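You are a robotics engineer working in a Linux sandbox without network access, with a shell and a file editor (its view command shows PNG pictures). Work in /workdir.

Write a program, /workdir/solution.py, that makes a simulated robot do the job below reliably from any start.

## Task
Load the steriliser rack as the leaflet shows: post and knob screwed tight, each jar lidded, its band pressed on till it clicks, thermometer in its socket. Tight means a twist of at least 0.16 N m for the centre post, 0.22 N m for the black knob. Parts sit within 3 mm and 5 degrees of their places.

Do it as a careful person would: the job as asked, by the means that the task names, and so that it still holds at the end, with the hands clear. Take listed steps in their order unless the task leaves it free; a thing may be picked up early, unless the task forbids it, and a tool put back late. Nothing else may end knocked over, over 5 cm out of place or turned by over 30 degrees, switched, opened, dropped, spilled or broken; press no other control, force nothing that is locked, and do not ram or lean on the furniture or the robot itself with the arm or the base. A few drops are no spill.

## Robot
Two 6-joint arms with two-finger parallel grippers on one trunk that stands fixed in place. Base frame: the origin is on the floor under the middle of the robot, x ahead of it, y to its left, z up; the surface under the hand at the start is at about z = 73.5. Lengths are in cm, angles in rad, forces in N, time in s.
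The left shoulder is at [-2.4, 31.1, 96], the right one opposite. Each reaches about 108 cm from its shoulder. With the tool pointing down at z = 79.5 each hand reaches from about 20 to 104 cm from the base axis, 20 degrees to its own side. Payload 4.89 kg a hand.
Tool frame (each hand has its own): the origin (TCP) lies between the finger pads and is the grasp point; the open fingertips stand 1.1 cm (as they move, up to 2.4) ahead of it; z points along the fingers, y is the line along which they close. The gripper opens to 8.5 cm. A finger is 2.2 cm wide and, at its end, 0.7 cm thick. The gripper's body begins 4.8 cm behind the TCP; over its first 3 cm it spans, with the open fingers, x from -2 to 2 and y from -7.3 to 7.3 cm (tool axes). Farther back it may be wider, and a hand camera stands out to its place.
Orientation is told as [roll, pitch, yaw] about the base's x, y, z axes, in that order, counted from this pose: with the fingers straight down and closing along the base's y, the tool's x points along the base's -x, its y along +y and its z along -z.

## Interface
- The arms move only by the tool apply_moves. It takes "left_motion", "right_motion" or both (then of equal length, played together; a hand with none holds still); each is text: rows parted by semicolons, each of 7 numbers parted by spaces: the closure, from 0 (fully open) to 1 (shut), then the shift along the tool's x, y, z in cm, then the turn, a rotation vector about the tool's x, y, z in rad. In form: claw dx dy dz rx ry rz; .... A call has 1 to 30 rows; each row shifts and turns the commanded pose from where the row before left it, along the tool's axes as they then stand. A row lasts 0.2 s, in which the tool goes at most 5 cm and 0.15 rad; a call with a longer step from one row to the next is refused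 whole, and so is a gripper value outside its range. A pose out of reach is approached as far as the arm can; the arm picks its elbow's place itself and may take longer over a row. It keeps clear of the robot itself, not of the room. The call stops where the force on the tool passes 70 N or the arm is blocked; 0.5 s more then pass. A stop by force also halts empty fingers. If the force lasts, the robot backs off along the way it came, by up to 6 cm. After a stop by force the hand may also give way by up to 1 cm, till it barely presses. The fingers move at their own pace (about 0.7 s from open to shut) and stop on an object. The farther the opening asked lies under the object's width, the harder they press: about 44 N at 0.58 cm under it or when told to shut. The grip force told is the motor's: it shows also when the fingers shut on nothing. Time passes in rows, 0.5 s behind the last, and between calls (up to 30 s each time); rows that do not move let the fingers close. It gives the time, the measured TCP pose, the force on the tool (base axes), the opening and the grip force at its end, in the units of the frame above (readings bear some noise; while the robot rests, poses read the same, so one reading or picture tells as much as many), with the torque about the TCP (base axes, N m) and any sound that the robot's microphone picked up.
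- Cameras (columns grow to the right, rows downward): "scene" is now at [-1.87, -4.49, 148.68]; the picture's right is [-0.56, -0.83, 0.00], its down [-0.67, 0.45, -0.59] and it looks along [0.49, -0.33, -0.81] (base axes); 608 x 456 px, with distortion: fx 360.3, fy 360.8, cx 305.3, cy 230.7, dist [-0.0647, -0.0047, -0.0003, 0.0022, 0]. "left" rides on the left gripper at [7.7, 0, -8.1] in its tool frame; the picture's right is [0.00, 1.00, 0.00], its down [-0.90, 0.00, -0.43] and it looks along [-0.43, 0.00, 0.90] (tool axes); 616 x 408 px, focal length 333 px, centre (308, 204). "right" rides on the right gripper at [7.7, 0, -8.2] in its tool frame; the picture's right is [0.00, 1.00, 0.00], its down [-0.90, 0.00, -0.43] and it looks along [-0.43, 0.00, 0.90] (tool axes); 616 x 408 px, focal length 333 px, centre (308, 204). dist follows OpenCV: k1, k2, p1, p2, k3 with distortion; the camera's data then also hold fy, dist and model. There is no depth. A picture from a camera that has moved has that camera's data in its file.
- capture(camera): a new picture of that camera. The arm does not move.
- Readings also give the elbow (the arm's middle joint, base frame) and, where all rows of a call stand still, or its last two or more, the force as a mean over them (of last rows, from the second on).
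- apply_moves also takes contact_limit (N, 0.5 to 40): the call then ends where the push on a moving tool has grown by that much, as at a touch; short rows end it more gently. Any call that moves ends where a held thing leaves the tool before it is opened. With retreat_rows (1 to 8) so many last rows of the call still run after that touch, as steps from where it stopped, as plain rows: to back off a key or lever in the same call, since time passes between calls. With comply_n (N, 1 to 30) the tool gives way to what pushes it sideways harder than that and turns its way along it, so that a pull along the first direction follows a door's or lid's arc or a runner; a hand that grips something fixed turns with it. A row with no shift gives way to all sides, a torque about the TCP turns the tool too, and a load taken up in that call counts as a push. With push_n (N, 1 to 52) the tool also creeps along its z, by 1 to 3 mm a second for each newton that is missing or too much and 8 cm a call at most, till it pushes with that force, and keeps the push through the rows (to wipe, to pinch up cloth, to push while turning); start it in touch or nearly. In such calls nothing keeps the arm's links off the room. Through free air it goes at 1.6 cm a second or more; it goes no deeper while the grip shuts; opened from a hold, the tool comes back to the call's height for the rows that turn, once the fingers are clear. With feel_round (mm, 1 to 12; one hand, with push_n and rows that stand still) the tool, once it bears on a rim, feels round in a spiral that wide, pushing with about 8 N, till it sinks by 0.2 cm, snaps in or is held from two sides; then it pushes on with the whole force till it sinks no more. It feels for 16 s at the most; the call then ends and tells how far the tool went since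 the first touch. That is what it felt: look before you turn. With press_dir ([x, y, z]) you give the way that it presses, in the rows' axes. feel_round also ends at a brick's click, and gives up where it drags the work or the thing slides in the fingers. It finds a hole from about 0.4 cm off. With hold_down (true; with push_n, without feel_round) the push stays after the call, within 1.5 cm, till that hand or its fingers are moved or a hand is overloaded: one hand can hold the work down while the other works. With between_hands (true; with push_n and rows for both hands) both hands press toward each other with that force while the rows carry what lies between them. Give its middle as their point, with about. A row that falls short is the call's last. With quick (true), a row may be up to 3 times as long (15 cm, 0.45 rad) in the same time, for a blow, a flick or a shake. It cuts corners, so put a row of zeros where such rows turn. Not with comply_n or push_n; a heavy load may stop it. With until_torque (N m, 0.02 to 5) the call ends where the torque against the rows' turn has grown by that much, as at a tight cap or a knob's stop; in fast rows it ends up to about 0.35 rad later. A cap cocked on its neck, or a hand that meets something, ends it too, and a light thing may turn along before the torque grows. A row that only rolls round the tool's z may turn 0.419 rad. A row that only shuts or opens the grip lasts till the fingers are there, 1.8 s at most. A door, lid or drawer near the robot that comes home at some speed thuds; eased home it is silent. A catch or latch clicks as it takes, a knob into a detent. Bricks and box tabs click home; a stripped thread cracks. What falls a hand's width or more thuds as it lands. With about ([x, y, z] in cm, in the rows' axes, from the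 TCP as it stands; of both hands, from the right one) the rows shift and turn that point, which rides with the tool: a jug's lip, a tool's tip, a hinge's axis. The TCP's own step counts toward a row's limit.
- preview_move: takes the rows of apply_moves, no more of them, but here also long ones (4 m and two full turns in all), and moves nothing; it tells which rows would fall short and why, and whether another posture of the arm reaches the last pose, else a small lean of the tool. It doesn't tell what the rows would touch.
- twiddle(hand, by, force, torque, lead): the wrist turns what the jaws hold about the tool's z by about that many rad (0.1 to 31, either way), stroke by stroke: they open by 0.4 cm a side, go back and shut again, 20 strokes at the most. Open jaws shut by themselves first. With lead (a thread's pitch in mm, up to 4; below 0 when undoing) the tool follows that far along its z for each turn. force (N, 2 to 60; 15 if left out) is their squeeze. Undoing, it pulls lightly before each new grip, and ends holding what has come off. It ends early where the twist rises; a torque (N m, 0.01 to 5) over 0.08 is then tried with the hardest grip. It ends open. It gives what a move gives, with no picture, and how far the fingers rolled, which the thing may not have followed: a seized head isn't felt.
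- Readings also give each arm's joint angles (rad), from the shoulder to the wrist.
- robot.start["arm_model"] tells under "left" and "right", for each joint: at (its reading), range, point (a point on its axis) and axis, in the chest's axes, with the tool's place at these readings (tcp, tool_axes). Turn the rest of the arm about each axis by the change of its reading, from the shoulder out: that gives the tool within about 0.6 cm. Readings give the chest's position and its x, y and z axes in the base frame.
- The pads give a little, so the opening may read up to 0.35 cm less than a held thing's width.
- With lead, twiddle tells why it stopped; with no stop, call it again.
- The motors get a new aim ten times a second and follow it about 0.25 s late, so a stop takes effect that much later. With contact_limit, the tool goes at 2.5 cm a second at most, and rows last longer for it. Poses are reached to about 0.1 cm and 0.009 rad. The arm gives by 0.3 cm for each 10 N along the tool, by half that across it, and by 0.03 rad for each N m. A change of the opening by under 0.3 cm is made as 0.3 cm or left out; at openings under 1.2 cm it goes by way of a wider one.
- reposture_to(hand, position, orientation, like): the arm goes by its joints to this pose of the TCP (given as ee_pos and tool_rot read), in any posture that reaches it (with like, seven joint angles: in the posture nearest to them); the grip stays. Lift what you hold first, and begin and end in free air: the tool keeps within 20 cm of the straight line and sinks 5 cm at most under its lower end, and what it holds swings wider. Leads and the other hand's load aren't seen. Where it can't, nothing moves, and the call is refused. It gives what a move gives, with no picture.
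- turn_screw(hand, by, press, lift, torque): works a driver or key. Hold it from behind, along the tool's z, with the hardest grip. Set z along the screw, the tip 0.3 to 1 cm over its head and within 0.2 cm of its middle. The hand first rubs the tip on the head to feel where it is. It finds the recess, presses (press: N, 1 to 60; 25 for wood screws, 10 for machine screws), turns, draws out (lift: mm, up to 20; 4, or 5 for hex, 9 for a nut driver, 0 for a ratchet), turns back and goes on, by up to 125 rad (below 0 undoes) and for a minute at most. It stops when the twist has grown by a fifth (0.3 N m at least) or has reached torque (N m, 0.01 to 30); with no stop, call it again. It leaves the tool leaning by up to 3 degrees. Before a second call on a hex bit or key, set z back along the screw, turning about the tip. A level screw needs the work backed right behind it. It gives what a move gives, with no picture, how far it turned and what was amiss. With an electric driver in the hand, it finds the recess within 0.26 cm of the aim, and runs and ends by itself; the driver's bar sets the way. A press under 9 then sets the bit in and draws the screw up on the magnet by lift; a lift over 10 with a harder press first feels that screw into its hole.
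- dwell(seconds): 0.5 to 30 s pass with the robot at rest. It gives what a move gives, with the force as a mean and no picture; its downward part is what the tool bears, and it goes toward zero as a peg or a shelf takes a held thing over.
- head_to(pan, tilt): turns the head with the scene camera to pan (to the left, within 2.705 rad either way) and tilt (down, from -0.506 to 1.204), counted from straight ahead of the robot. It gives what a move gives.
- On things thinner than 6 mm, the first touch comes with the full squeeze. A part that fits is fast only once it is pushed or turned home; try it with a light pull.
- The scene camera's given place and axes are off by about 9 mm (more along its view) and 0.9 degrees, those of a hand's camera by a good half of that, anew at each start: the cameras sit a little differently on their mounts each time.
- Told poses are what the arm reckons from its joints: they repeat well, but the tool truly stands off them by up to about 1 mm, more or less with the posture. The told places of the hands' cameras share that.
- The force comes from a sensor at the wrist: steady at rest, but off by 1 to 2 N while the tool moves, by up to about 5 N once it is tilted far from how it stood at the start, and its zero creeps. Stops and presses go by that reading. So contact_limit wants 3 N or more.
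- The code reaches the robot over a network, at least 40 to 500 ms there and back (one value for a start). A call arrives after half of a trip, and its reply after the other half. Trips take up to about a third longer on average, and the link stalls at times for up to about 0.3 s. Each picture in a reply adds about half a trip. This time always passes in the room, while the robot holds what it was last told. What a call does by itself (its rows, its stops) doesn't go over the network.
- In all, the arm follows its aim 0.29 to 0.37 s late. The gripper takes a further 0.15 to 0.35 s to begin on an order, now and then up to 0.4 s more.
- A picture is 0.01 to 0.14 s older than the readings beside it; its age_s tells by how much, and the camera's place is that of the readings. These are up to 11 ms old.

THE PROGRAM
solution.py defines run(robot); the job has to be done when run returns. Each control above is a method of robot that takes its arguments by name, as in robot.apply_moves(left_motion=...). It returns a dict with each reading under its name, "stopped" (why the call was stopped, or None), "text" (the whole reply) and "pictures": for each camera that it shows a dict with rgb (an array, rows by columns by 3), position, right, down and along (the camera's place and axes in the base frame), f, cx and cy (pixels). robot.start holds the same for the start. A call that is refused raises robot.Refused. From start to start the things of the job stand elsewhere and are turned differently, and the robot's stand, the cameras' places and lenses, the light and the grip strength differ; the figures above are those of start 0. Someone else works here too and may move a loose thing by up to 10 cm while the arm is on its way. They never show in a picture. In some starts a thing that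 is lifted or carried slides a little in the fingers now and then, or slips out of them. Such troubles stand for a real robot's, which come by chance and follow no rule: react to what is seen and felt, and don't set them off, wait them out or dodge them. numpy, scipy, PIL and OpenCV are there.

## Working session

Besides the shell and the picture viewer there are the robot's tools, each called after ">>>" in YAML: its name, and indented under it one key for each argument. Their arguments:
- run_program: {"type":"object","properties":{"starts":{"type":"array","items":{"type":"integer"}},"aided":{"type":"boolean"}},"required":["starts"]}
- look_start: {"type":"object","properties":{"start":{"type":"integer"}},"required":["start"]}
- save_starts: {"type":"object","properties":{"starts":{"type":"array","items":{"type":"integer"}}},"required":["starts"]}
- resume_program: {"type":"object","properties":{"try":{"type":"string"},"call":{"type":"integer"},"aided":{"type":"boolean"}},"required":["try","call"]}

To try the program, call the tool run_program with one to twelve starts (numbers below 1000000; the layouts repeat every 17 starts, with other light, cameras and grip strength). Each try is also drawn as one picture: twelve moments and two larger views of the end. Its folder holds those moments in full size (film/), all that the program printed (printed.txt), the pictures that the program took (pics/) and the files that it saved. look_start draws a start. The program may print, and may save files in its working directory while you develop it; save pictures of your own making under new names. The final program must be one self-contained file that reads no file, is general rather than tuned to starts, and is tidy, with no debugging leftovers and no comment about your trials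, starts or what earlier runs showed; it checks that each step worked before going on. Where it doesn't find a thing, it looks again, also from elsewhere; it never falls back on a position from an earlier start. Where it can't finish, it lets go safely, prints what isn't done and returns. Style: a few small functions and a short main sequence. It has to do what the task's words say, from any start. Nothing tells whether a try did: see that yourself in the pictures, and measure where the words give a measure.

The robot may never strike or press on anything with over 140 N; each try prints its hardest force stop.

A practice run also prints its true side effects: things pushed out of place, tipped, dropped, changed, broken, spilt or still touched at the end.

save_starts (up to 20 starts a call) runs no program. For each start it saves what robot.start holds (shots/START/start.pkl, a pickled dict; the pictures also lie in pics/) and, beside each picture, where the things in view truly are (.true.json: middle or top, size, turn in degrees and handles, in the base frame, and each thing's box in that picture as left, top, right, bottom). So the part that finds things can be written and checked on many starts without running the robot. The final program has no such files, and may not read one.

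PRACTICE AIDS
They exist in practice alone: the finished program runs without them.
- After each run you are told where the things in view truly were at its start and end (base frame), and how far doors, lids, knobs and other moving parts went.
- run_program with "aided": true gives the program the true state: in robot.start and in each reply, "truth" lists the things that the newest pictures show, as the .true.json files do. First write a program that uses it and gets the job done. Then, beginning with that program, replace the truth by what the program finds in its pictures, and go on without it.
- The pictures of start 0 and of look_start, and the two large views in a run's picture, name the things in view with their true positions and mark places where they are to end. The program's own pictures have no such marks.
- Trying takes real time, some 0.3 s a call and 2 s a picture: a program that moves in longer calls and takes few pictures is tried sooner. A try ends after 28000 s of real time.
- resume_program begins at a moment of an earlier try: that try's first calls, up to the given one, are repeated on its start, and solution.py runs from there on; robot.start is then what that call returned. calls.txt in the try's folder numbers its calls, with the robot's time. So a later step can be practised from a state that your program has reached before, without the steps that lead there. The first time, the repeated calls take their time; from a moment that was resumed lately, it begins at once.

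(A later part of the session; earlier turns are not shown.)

View /workdir/tmp/m0.png

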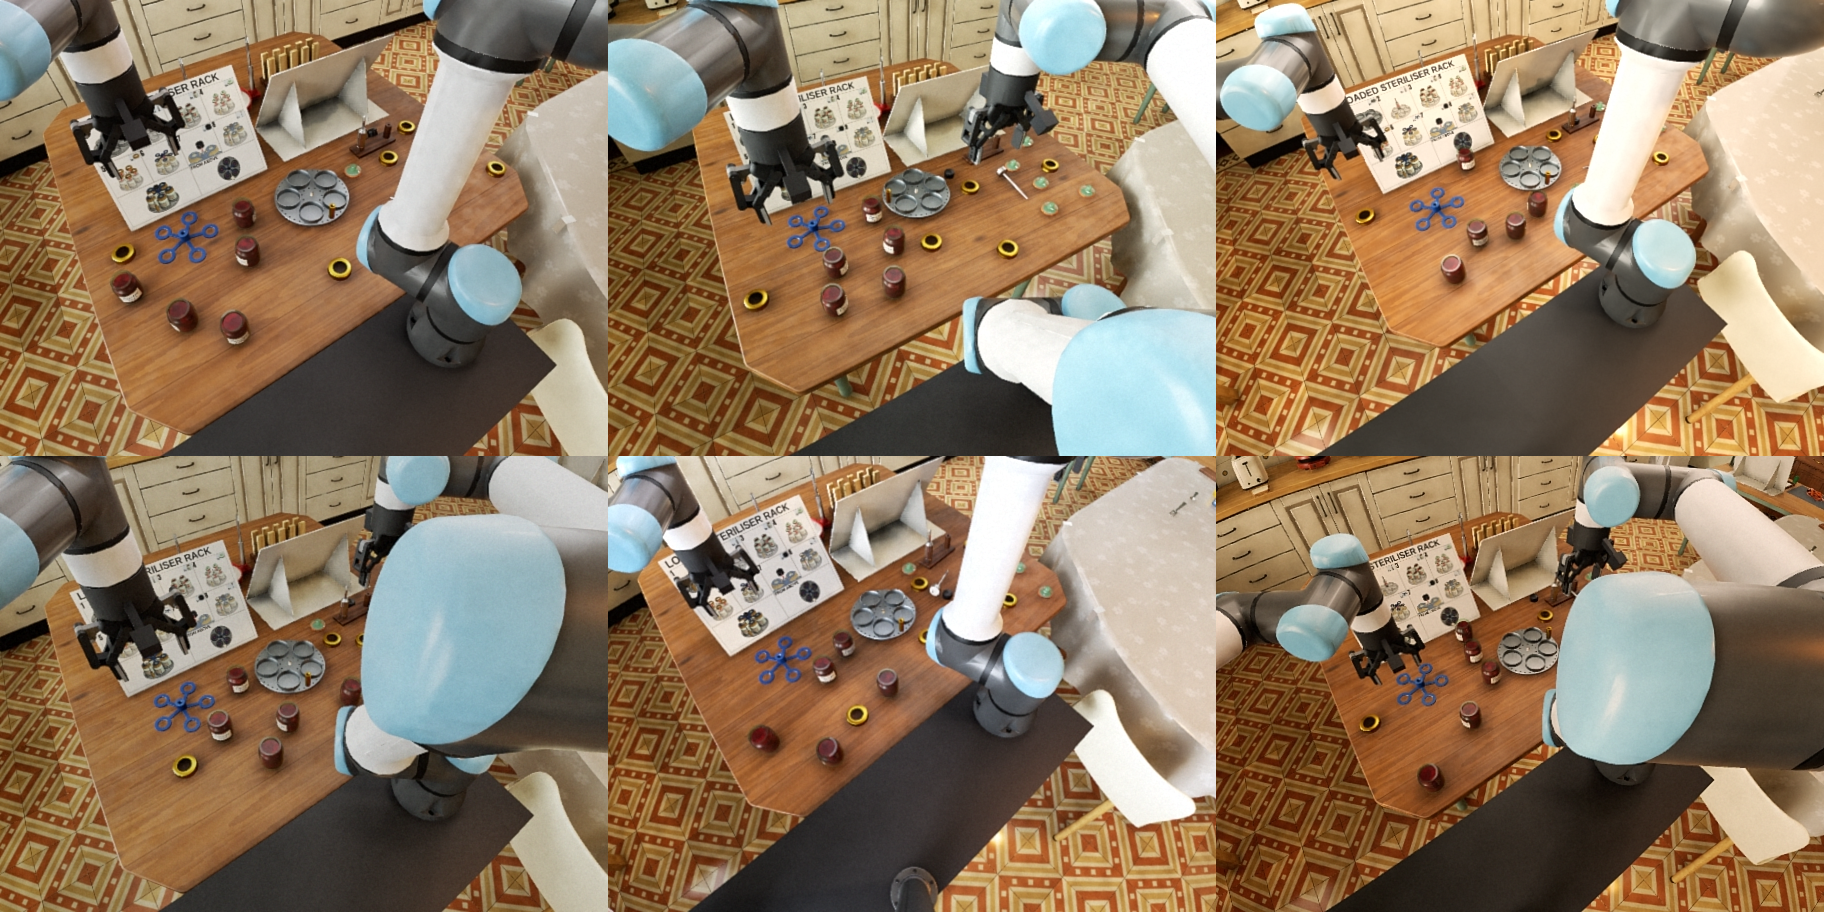

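View /workdir/tmp/m2.png

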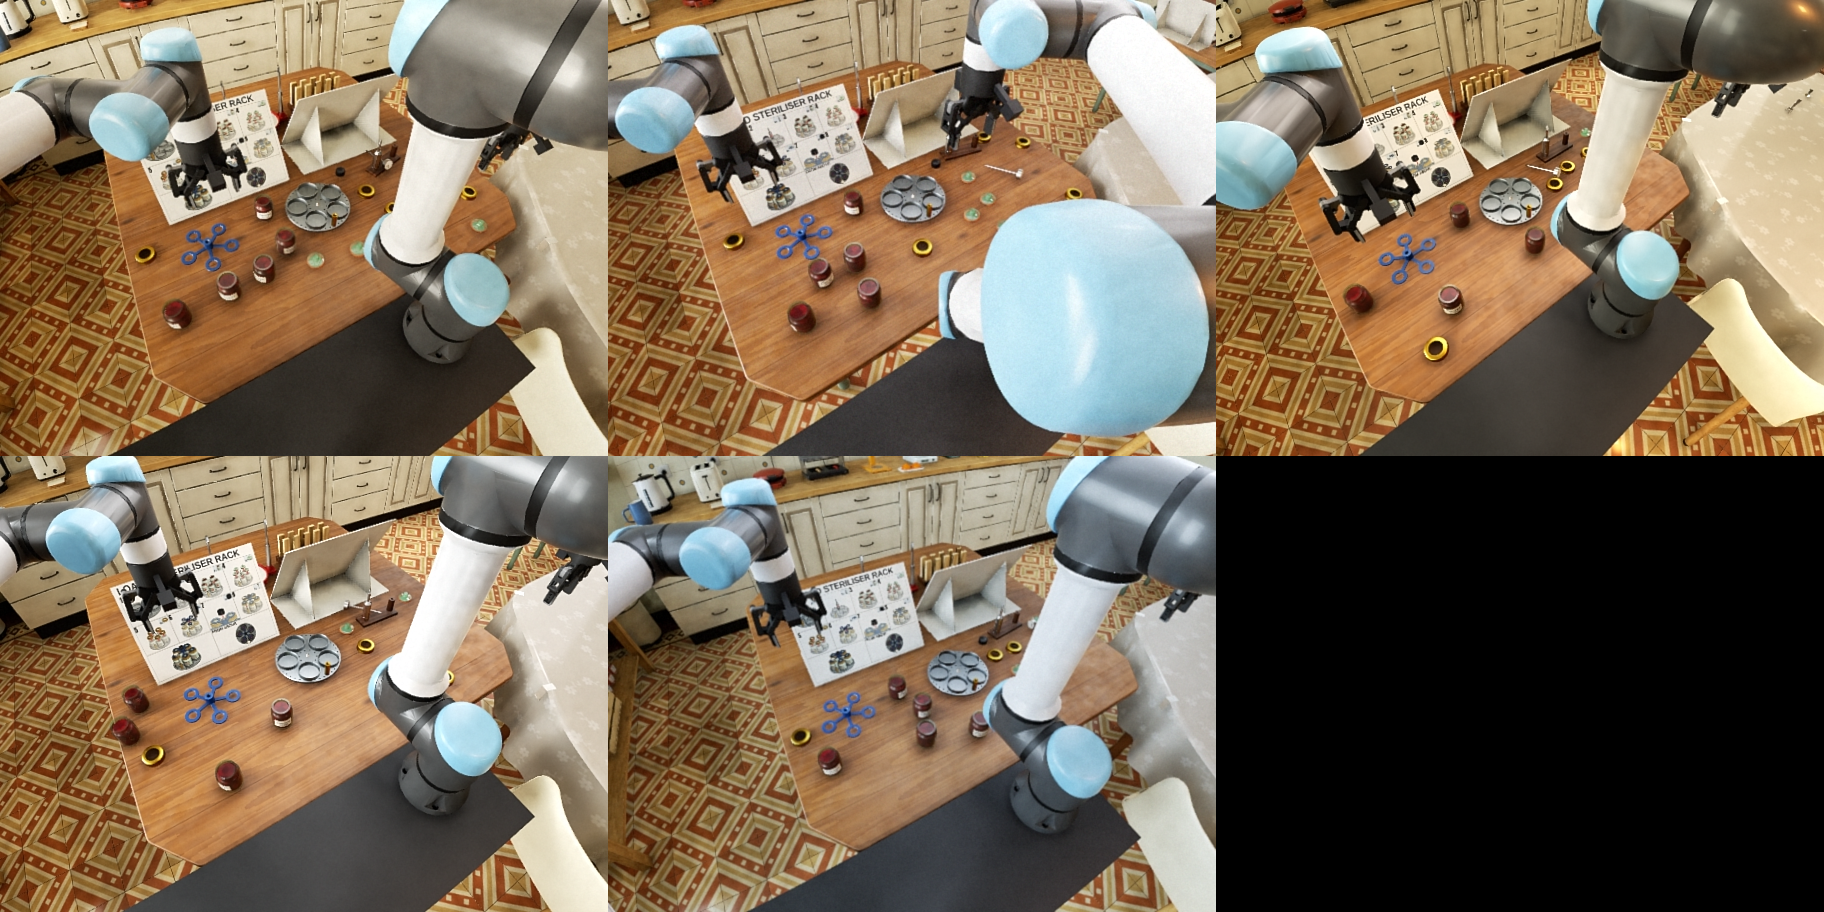

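```bash
cd /workdir && mkdir -p dev && cat > dev/lib0.py <<'E'
import numpy as np, cv2, pickle, json
from scipy.spatial.transform import Rotation as Rot
DOWN = np.diag([-1.0, 1.0, -1.0])
def rpy(r,p,y): return Rot.from_euler('xyz',[r,p,y]).as_matrix() @ DOWN
class Bot:
    def __init__(s, robot):
        s.r=robot; s.last=dict(robot.start); s.grip={'left':0.0,'right':0.0}; s.n=0
    def upd(s,res):
        s.last.update(res); return res
    def pos(s,h): return np.array(s.last[h+'_ee_pos'],float)
    def rot(s,h): return rpy(*s.last[h+'_tool_rot'])
    def rows(s,p0,R0,p1,R1,g,step=4.8,ang=0.145):
        rv=Rot.from_matrix(R0.T@R1).as_rotvec()
        n=max(1,int(np.ceil(max(np.linalg.norm(p1-p0)/step,np.linalg.norm(rv)/ang))))
        out=[];R=R0
        for i in range(n):
            out.append([g,*(R.T@(p1-p0)/n),*(rv/n)])
            R=R@Rot.from_rotvec(rv/n).as_matrix()
        return out
    def send(s,h,rows,**kw):
        for i in range(0,len(rows),30):
            txt='; '.join(' '.join('%.5f'%v for v in r) for r in rows[i:i+30])
            res=s.upd(s.r.apply_moves(**{h+'_motion':txt},**kw))
            if res['stopped']: print('STOP',res['stopped']); break
        return res
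    def move(s,h,p,R=None,g=None,step=4.8,**kw):
        if g is not None: s.grip[h]=g
        R0=s.rot(h)
        res=s.send(h,s.rows(s.pos(h),R0,np.array(p,float),R0 if R is None else R,s.grip[h],step),**kw)
        print('move',h,np.round(p,2),'->',res[h+'_ee_pos'],res[h+'_tool_rot'],res[h+'_ft_force'],res[h+'_width'],res['clock'],list(res.get('pictures',{})))
        return res
    def snap(s,cam,name):
        res=s.upd(s.r.capture(camera=cam)); pic=res['pictures'][cam]
        cv2.imwrite(name+'.png',pic['rgb'][:,:,::-1])
        pickle.dump({k:v for k,v in res.items()},open(name+'.pkl','wb'))
        return pic
def campose(target,dist,yaw,pitch):
    R=rpy(0,pitch,yaw)
    along=R@np.array([-0.43,0,0.9028])
    return np.array(target,float)-along*dist-R@np.array([7.7,0,-8.15]),R
E
cat dev/lib0.py > solution.py; cat >> solution.py <<'E'
def run(robot):
    b=Bot(robot)
    print(robot.start.get('truth'))
    p,R=campose([78,-12,84],42,0,-0.3); res=b.move('left',p,R); print(res['text']); print(res.keys()); b.snap('left','leaf0')
    for i,(y,z,x) in enumerate([(-2,88,82),(-20,88,82),(-2,80,75),(-20,80,75)]):
        p,R=campose([x,y,z+2],27,0,-0.3); b.move('left',p,R); b.snap('left','leaf%d'%(i+1))
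    b.move('left',[45,10,110],rpy(0,0,0))
    b.move('right',[45,-70,105],rpy(0,0,0))
    p,R=campose([62,-68,80],25,0,-0.3); b.move('right',p,R); b.snap('right','post')
    p,R=campose([54.6,-42.6,75],28,0,0.44); b.move('right',p,R); b.snap('right','rack_top')
    p,R=campose([54.6,-42.6,75],24,0,0); b.move('right',p,R); b.snap('right','rack')
    p,R=campose([54.6,-66,75],20,0,0); b.move('right',p+[0,0,6],R); b.snap('right','lids')
    p,R=campose([36.5,-63.8,75],18,0,0); b.move('right',p,R); b.snap('right','thermo')
    p,R=campose([60.7,-7.5,75],22,0,0); b.move('left',p,R); b.snap('left','star')
    p,R=campose([46.4,-18.6,78],20,0,-0.3); b.move('left',p+[0,0,8],R); b.move('left',p,R); b.snap('left','jar')
E
```

```text
(no output)
```

>>> run_program:
  starts: [0]
  aided: true

```text
start 0: the program ran to its end; ended at 36 s after 27 calls; force stops 0; side effects: none; picture: runs/003_start0/film.png
truly, at the start (base frame, cm): steriliser rack middle [54.6, -42.6, 76.3], turned -89.0 degrees; jar of cherries middle [46.4, -18.6, 77.2], turned -171.0 degrees; jar of cherries middle [53.2, 9.3, 77.2], turned -92.0 degrees; jar of cherries middle [39.6, 1.1, 77.2], turned 177.0 degrees; jar of cherries middle [31.0, -7.3, 77.2], turned -101.0 degrees; jar of cherries middle [57.4, -23.2, 77.2], turned -19.0 degrees; glass lid middle [46.0, -73.7, 75.0], turned 56.0 degrees; glass lid middle [37.3, -52.8, 75.0], turned 122.0 degrees; glass lid middle [56.0, -58.2, 75.0], turned 55.0 degrees; glass lid middle [34.9, -75.8, 75.0], turned 149.0 degrees; glass lid middle [49.6, -85.8, 75.0], turned 4.0 degrees; blue hold-down star middle [60.7, -7.5, 74.8], turned 95.0 degrees; dial thermometer middle [36.5, -63.8, 74.6], turned -97.0 degrees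; centre post middle [62.2, -65.8, 80.9], turned -90.0 degrees; brass band middle [31.6, -35.2, 74.3], turned -106.0 degrees; brass band middle [54.5, -70.7, 74.3], turned -101.0 degrees
truly, at the end (base frame, cm): steriliser rack middle [54.6, -42.6, 76.3], turned -89.0 degrees; jar of cherries middle [46.4, -18.6, 77.2], turned -171.0 degrees; jar of cherries middle [53.2, 9.3, 77.2], turned -92.0 degrees; jar of cherries middle [39.6, 1.1, 77.2], turned 177.0 degrees; jar of cherries middle [31.0, -7.3, 77.2], turned -101.0 degrees; jar of cherries middle [57.4, -23.2, 77.2], turned -19.0 degrees; glass lid middle [46.0, -73.7, 75.0], turned 56.0 degrees; glass lid middle [37.3, -52.8, 75.0], turned 122.0 degrees; glass lid middle [56.0, -58.2, 75.0], turned 55.0 degrees; glass lid middle [34.9, -75.8, 75.0], turned 149.0 degrees; glass lid middle [49.6, -85.8, 75.0], turned 4.0 degrees; blue hold-down star middle [60.7, -7.5, 74.8], turned 95.0 degrees; dial thermometer middle [36.5, -63.8, 74.6], turned -97.0 degrees; centre post middle [62.2, -65.8, 80.9], turned -90.0 degrees; brass band middle [31.6, -35.2, 74.3], turned -106.0 degrees; brass band middle [54.5, -70.7, 74.3], turned -101.0 degrees
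651]
left_elbow: [21.88, 28.4, 133.01]
right_ee_pos: [35.06, -89.02, 107.42]
right_tool_rot: [0.004, -0.002, 0.0]
right_ft_force: [-0.4, 0.1, -0.1]
right_torque: [-0.01, -0.04, -0.01]
right_width: 8.53
right_grasp_force: 0.0
right_joint angles: [-1.264, 0.119, 0.0, 1.62, 1.737, 1.569, -1.264]
right_elbow: [8.19, -46.6, 138.21]
left joints allow a turn about the tool's z of: [3.665, -2.269]
chest position: [-0.02, 0.0, 96.02]
chest axes: [[1.0, -0.0001, 0.0001], [0.0001, 1.0, 0.0], [-0.0001, 0.0, 1.0]]
head pan, tilt: [-0.59, 0.939]
dict_keys(['stopped', 'text', 'clock', 'left_ee_pos', 'left_tool_rot', 'left_ft_force', 'left_torque', 'left_width', 'left_grasp_force', 'left_joint angles', 'left_elbow', 'right_ee_pos', 'right_tool_rot', 'right_ft_force', 'right_torque', 'right_width', 'right_grasp_force', 'right_joint angles', 'right_elbow', "left joints allow a turn about the tool's z of", 'chest position', 'chest axes', 'head pan, tilt', 'truth', 'pictures'])
move left [ 73.47  -2.   104.35] -> [73.61, -2.01, 104.35] [-0.002, -0.297, 0.0] [0.7, 0.4, 0.4] 8.53 3.5 []
move left [ 73.47 -20.   104.35] -> [73.41, -20.01, 104.37] [-0.002, -0.305, 0.002] [-0.2, 0.2, -0.2] 8.53 5.5 []
move left [66.47 -2.   96.35] -> [66.49, -1.94, 96.36] [-0.004, -0.302, 0.0] [0.3, 0.9, 1.3] 8.53 7.8 []
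move left [ 66.47 -20.    96.35] -> [66.48, -20.03, 96.19] [0.005, -0.297, 0.002] [0.1, 0.9, 0.4] 8.53 10.1 []
move left [ 45  10 110] -> [45.06, 10.06, 110.06] [-0.002, -0.002, -0.005] [-0.2, -0.7, 0.5] 8.53 13.3 []
move right [ 45 -70 105] -> [45.0, -70.04, 104.98] [0.0, 0.002, 0.0] [0.1, 0.5, 0.2] 8.53 15.2 []
move right [ 54.82 -68.    92.87] -> [54.84, -67.98, 92.91] [-0.003, -0.297, 0.0] [-0.9, 0.0, -0.5] 8.53 16.8 []
move right [ 57.97 -42.6   92.35] -> [57.94, -42.75, 92.41] [-0.002, 0.435, -0.002] [0.4, -0.1, 0.8] 8.53 20.2 []
move right [ 51.98 -42.6   88.52] -> [52.07, -42.54, 88.51] [0.003, 0.005, 0.0] [-0.4, 0.3, 0.0] 8.53 23.1 []
move right [ 53.7  -66.    90.91] -> [53.72, -65.92, 90.91] [0.0, -0.003, 0.0] [-0.2, 0.7, -0.7] 8.53 26.3 []
move right [ 36.46 -63.8   83.1 ] -> [36.34, -63.81, 83.07] [0.002, -0.005, 0.0] [0.6, 0.3, 0.1] 8.53 29.3 []
move left [58.94 -7.5  86.71] -> [58.97, -7.4, 86.73] [0.005, 0.002, 0.003] [0.6, -0.2, 0.4] 8.53 31.9 []
move left [ 42.61 -18.6   95.2 ] -> [42.55, -18.6, 95.15] [-0.004, -0.302, 0.002] [0.9, 0.8, 0.9] 8.53 34.2 []
move left [ 42.61 -18.6   87.2 ] -> [42.67, -18.55, 87.28] [-0.006, -0.3, 0.002] [0.3, 0.1, 1.6] 8.53 35.5 []
```

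```bash
cd /workdir && ls -R runs/003_start0 | head -80; cat runs/003_start0/calls.txt | cut -c1-200 | head -10; head -c 3000 runs/003_start0/printed.txt; cat > dev/mont.py <<'E'
import sys,cv2,numpy as np
out,cols,scale=sys.argv[1],int(sys.argv[2]),float(sys.argv[3])
ims=[cv2.imread(f) for f in sys.argv[4:]]
ims=[cv2.resize(i,None,fx=scale,fy=scale,interpolation=cv2.INTER_CUBIC if scale>1 else cv2.INTER_AREA) for i in ims]
H=max(i.shape[0] for i in ims);W=max(i.shape[1] for i in ims)
ims=[np.pad(i,((0,H-i.shape[0]),(0,W-i.shape[1]),(0,0))) for i in ims]
while len(ims)%cols: ims.append(ims[0]*0)
cv2.imwrite(out,np.vstack([np.hstack(ims[i:i+cols]) for i in range(0,len(ims),cols)]))
E
```

```text
runs/003_start0:
calls.txt
film
film.png
jar.pkl
jar.png
leaf0.pkl
leaf0.png
leaf1.pkl
leaf1.png
leaf2.pkl
leaf2.png
leaf3.pkl
leaf3.png
leaf4.pkl
leaf4.png
lids.pkl
lids.png
pics
post.pkl
post.png
printed.txt
rack.pkl
rack.png
rack_top.pkl
rack_top.png
solution.py
star.pkl
star.png
thermo.pkl
thermo.png

runs/003_start0/film:
00_0s.png
01_6s.png
02_6s.png
03_13s.png
04_13s.png
05_20s.png
06_20s.png
07_26s.png
08_26s.png
09_32s.png
10_32s.png
11_36s.png

runs/003_start0/pics:
000_left.json
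000_left.png
000_right.json
000_right.png
000_scene.json
000_scene.png
002_left.json
002_left.png
004_left.json
004_left.png
007_left.json
007_left.png
009_left.json
009_left.png
011_left.json
011_left.png
016_right.json
016_right.png
019_right.json
019_right.png
021_right.json
021_right.png
024_right.json
024_right.png
026_right.json
026_right.png
029_left.json
029_left.png
032_left.json
032_left.png
1 1.4 s apply_moves
2 1.6 s capture
3 3.5 s apply_moves
4 3.7 s capture
5 5.5 s apply_moves
6 5.8 s capture
7 7.8 s apply_moves
8 8.1 s capture
9 10.1 s apply_moves
10 10.3 s capture
[{'name': 'steriliser rack', 'centre': [54.6, -42.6, 76.3], 'size': [20.8, 20.8, 5.7], 'yaw': -89.0, 'tilt': 0, 'foot_top_z': [73.5, 79.2]}, {'name': 'jar of cherries', 'centre': [46.4, -18.6, 77.2], 'size': [5.8, 5.8, 7.4], 'yaw': -171.0, 'tilt': 0, 'foot_top_z': [73.5, 80.9]}, {'name': 'jar of cherries', 'centre': [53.2, 9.3, 77.2], 'size': [5.8, 5.8, 7.4], 'yaw': -92.0, 'tilt': 0, 'foot_top_z': [73.5, 80.9]}, {'name': 'jar of cherries', 'centre': [39.6, 1.1, 77.2], 'size': [5.8, 5.8, 7.4], 'yaw': 177.0, 'tilt': 0, 'foot_top_z': [73.5, 80.9]}, {'name': 'jar of cherries', 'centre': [31.0, -7.3, 77.2], 'size': [5.8, 5.8, 7.4], 'yaw': -101.0, 'tilt': 0, 'foot_top_z': [73.5, 80.9]}, {'name': 'jar of cherries', 'centre': [57.4, -23.2, 77.2], 'size': [5.8, 5.8, 7.4], 'yaw': -19.0, 'tilt': 0, 'foot_top_z': [73.5, 80.9]}, {'name': 'glass lid', 'centre': [46.0, -73.7, 75.0], 'size': [4.9, 4.8, 3.1], 'yaw': 56.0, 'tilt': 0, 'foot_top_z': [73.5, 76.6]}, {'name': 'glass lid', 'centre': [37.3, -52.8, 75.0], 'size': [4.9, 4.8, 3.1], 'yaw': 122.0, 'tilt': 0, 'foot_top_z': [73.5, 76.6]}, {'name': 'glass lid', 'centre': [56.0, -58.2, 75.0], 'size': [4.9, 4.8, 3.1], 'yaw': 55.0, 'tilt': 0, 'foot_top_z': [73.5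, 76.6]}, {'name': 'glass lid', 'centre': [34.9, -75.8, 75.0], 'size': [4.9, 4.8, 3.1], 'yaw': 149.0, 'tilt': 0, 'foot_top_z': [73.5, 76.6]}, {'name': 'glass lid', 'centre': [49.6, -85.8, 75.0], 'size': [4.9, 4.8, 3.1], 'yaw': 4.0, 'tilt': 0, 'foot_top_z': [73.5, 76.6]}, {'name': 'blue hold-down star', 'centre': [60.7, -7.5, 74.8], 'size': [16.7, 16.3, 2.6], 'yaw': 95.0, 'tilt': 0, 'foot_top_z': [73.5, 76.1]}, {'name': 'dial thermometer', 'centre': [36.5, -63.8, 74.6], 'size': [3.6, 3.5, 13.4], 'yaw': -97.0, 'tilt': 83, 'foot_top_z': [71.6, 77.6]}, {'name': 'centre post', 'centre': [62.2, -65.8, 80.9], 'size': [2.6, 2.6, 12.4], 'yaw': -90.0, 'tilt': 0, 'foot_top_z': [74.7, 87.1]}, {'name': 'brass band', 'centre': [31.6, -35.2, 74.3], 'size': [5.8, 5.8, 1.6], 'yaw': -106.0, 'tilt': 0, 'foot_top_z': [73.5, 75.1]}, {'name': 'brass band', 'centre': [54.5, -70.7, 74.3], 'size': [5.8, 5.8, 1.6], 'yaw': -101.0, 'tilt': 0, 'foot_top_z': [73.5, 75.1]}]
move left [ 59.31 -12.   109.38] -> [59.24, -11.99, 109.37] [0.002, -0.297, 0.0] [-0.5, -0.2, 1.4] 8.53 1.4 []
clock: 1.4
left_ee_pos: [59.24, -11.99, 109.37]
left_tool_rot: [0.002, -0.297, 0.0]
left_ft_force: [-0.5, -0.2, 1.4]
left_torque: [-0.02, -0.02, 0.03]
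left_width: 8.53
left_grasp_force: 0.0
left_joint angles: [0.674, 0.517, 0.0, 1.126, 1.876, 1.754, 0.651]
left_elbow: [21.88, 28.4, 133.01]
right_ee_pos: [35.06, -89.02, 107.42]
right_tool_rot: [0.004, -0.002, 0.0]
right_ft_force: [-0.4, 0.1, -0.1]
right_torque: [-0.01, -0.04, -0.01]
right_width: 8.53
right_grasp_force: 0.0
right_joint angles: [-1.264, 0.119, 0.0, 1.62, 1.737, 1.569, -1.264]
right_elbow: [8.19, -46.6, 138.21]
left joints allow a turn about the tool's z of: [3.665, -2.269]
chest position: [-0.02, 0.0, 96.02]
chest axes: [[1.0, -0.0001, 0.0001], [
```

```bash
cd /workdir/runs/003_start0 && python3 ../../dev/mont.py ../../tmp/a.png 1 2.5 leaf0.png; python3 ../../dev/mont.py ../../tmp/b.png 2 1.5 leaf1.png leaf2.png leaf3.png leaf4.png
```

```text
(no output)
```

View /workdir/tmp/b.png

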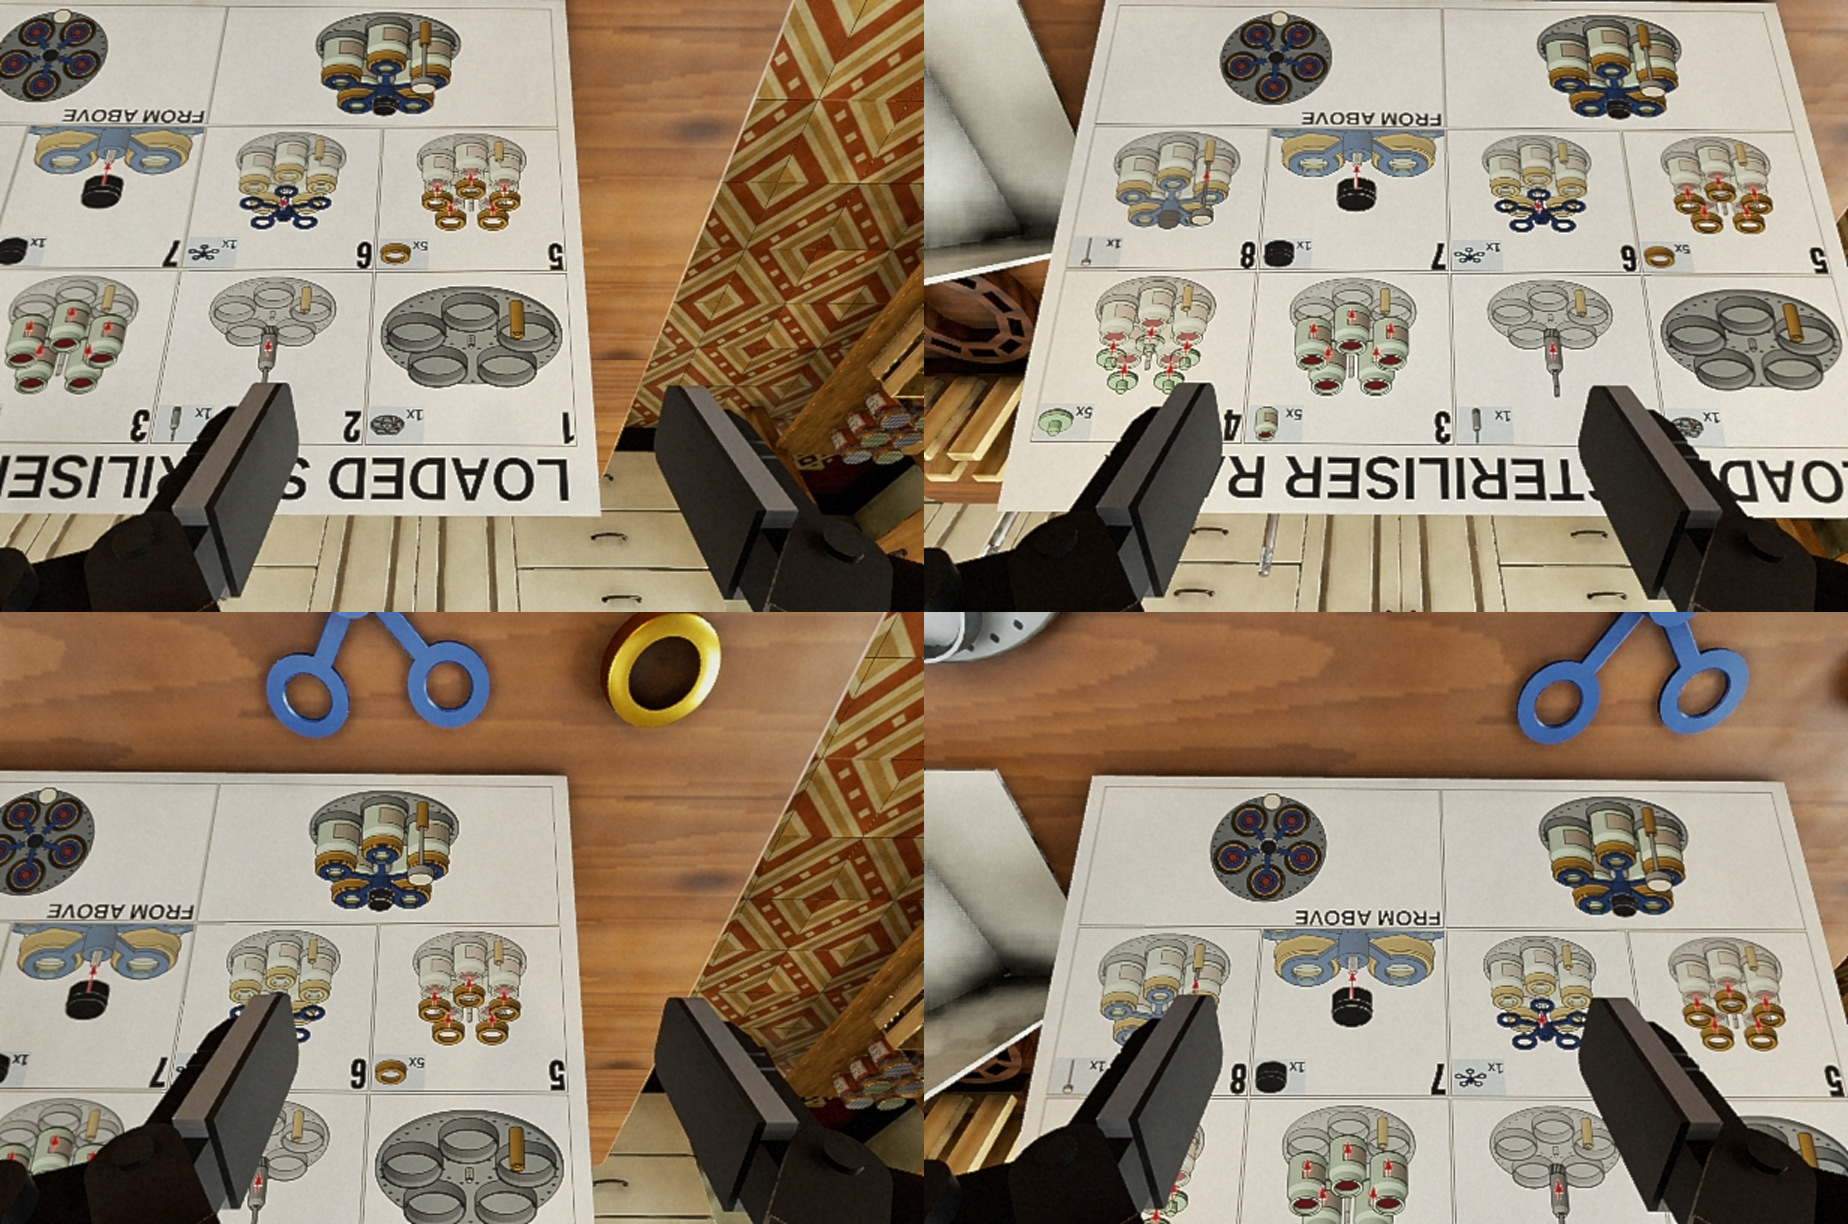

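```bash
cd /workdir/runs/003_start0 && python3 -c "
import cv2
a=cv2.imread('leaf2.png')[0:310,60:616][::-1,::-1]
cv2.imwrite('../../tmp/a.png',cv2.resize(a,None,fx=3.3,fy=3.3,interpolation=cv2.INTER_CUBIC))"; python3 ../../dev/mont.py ../../tmp/b.png 2 1.5 post.png rack_top.png rack.png lids.png thermo.png star.png
```

```text
(no output)
```

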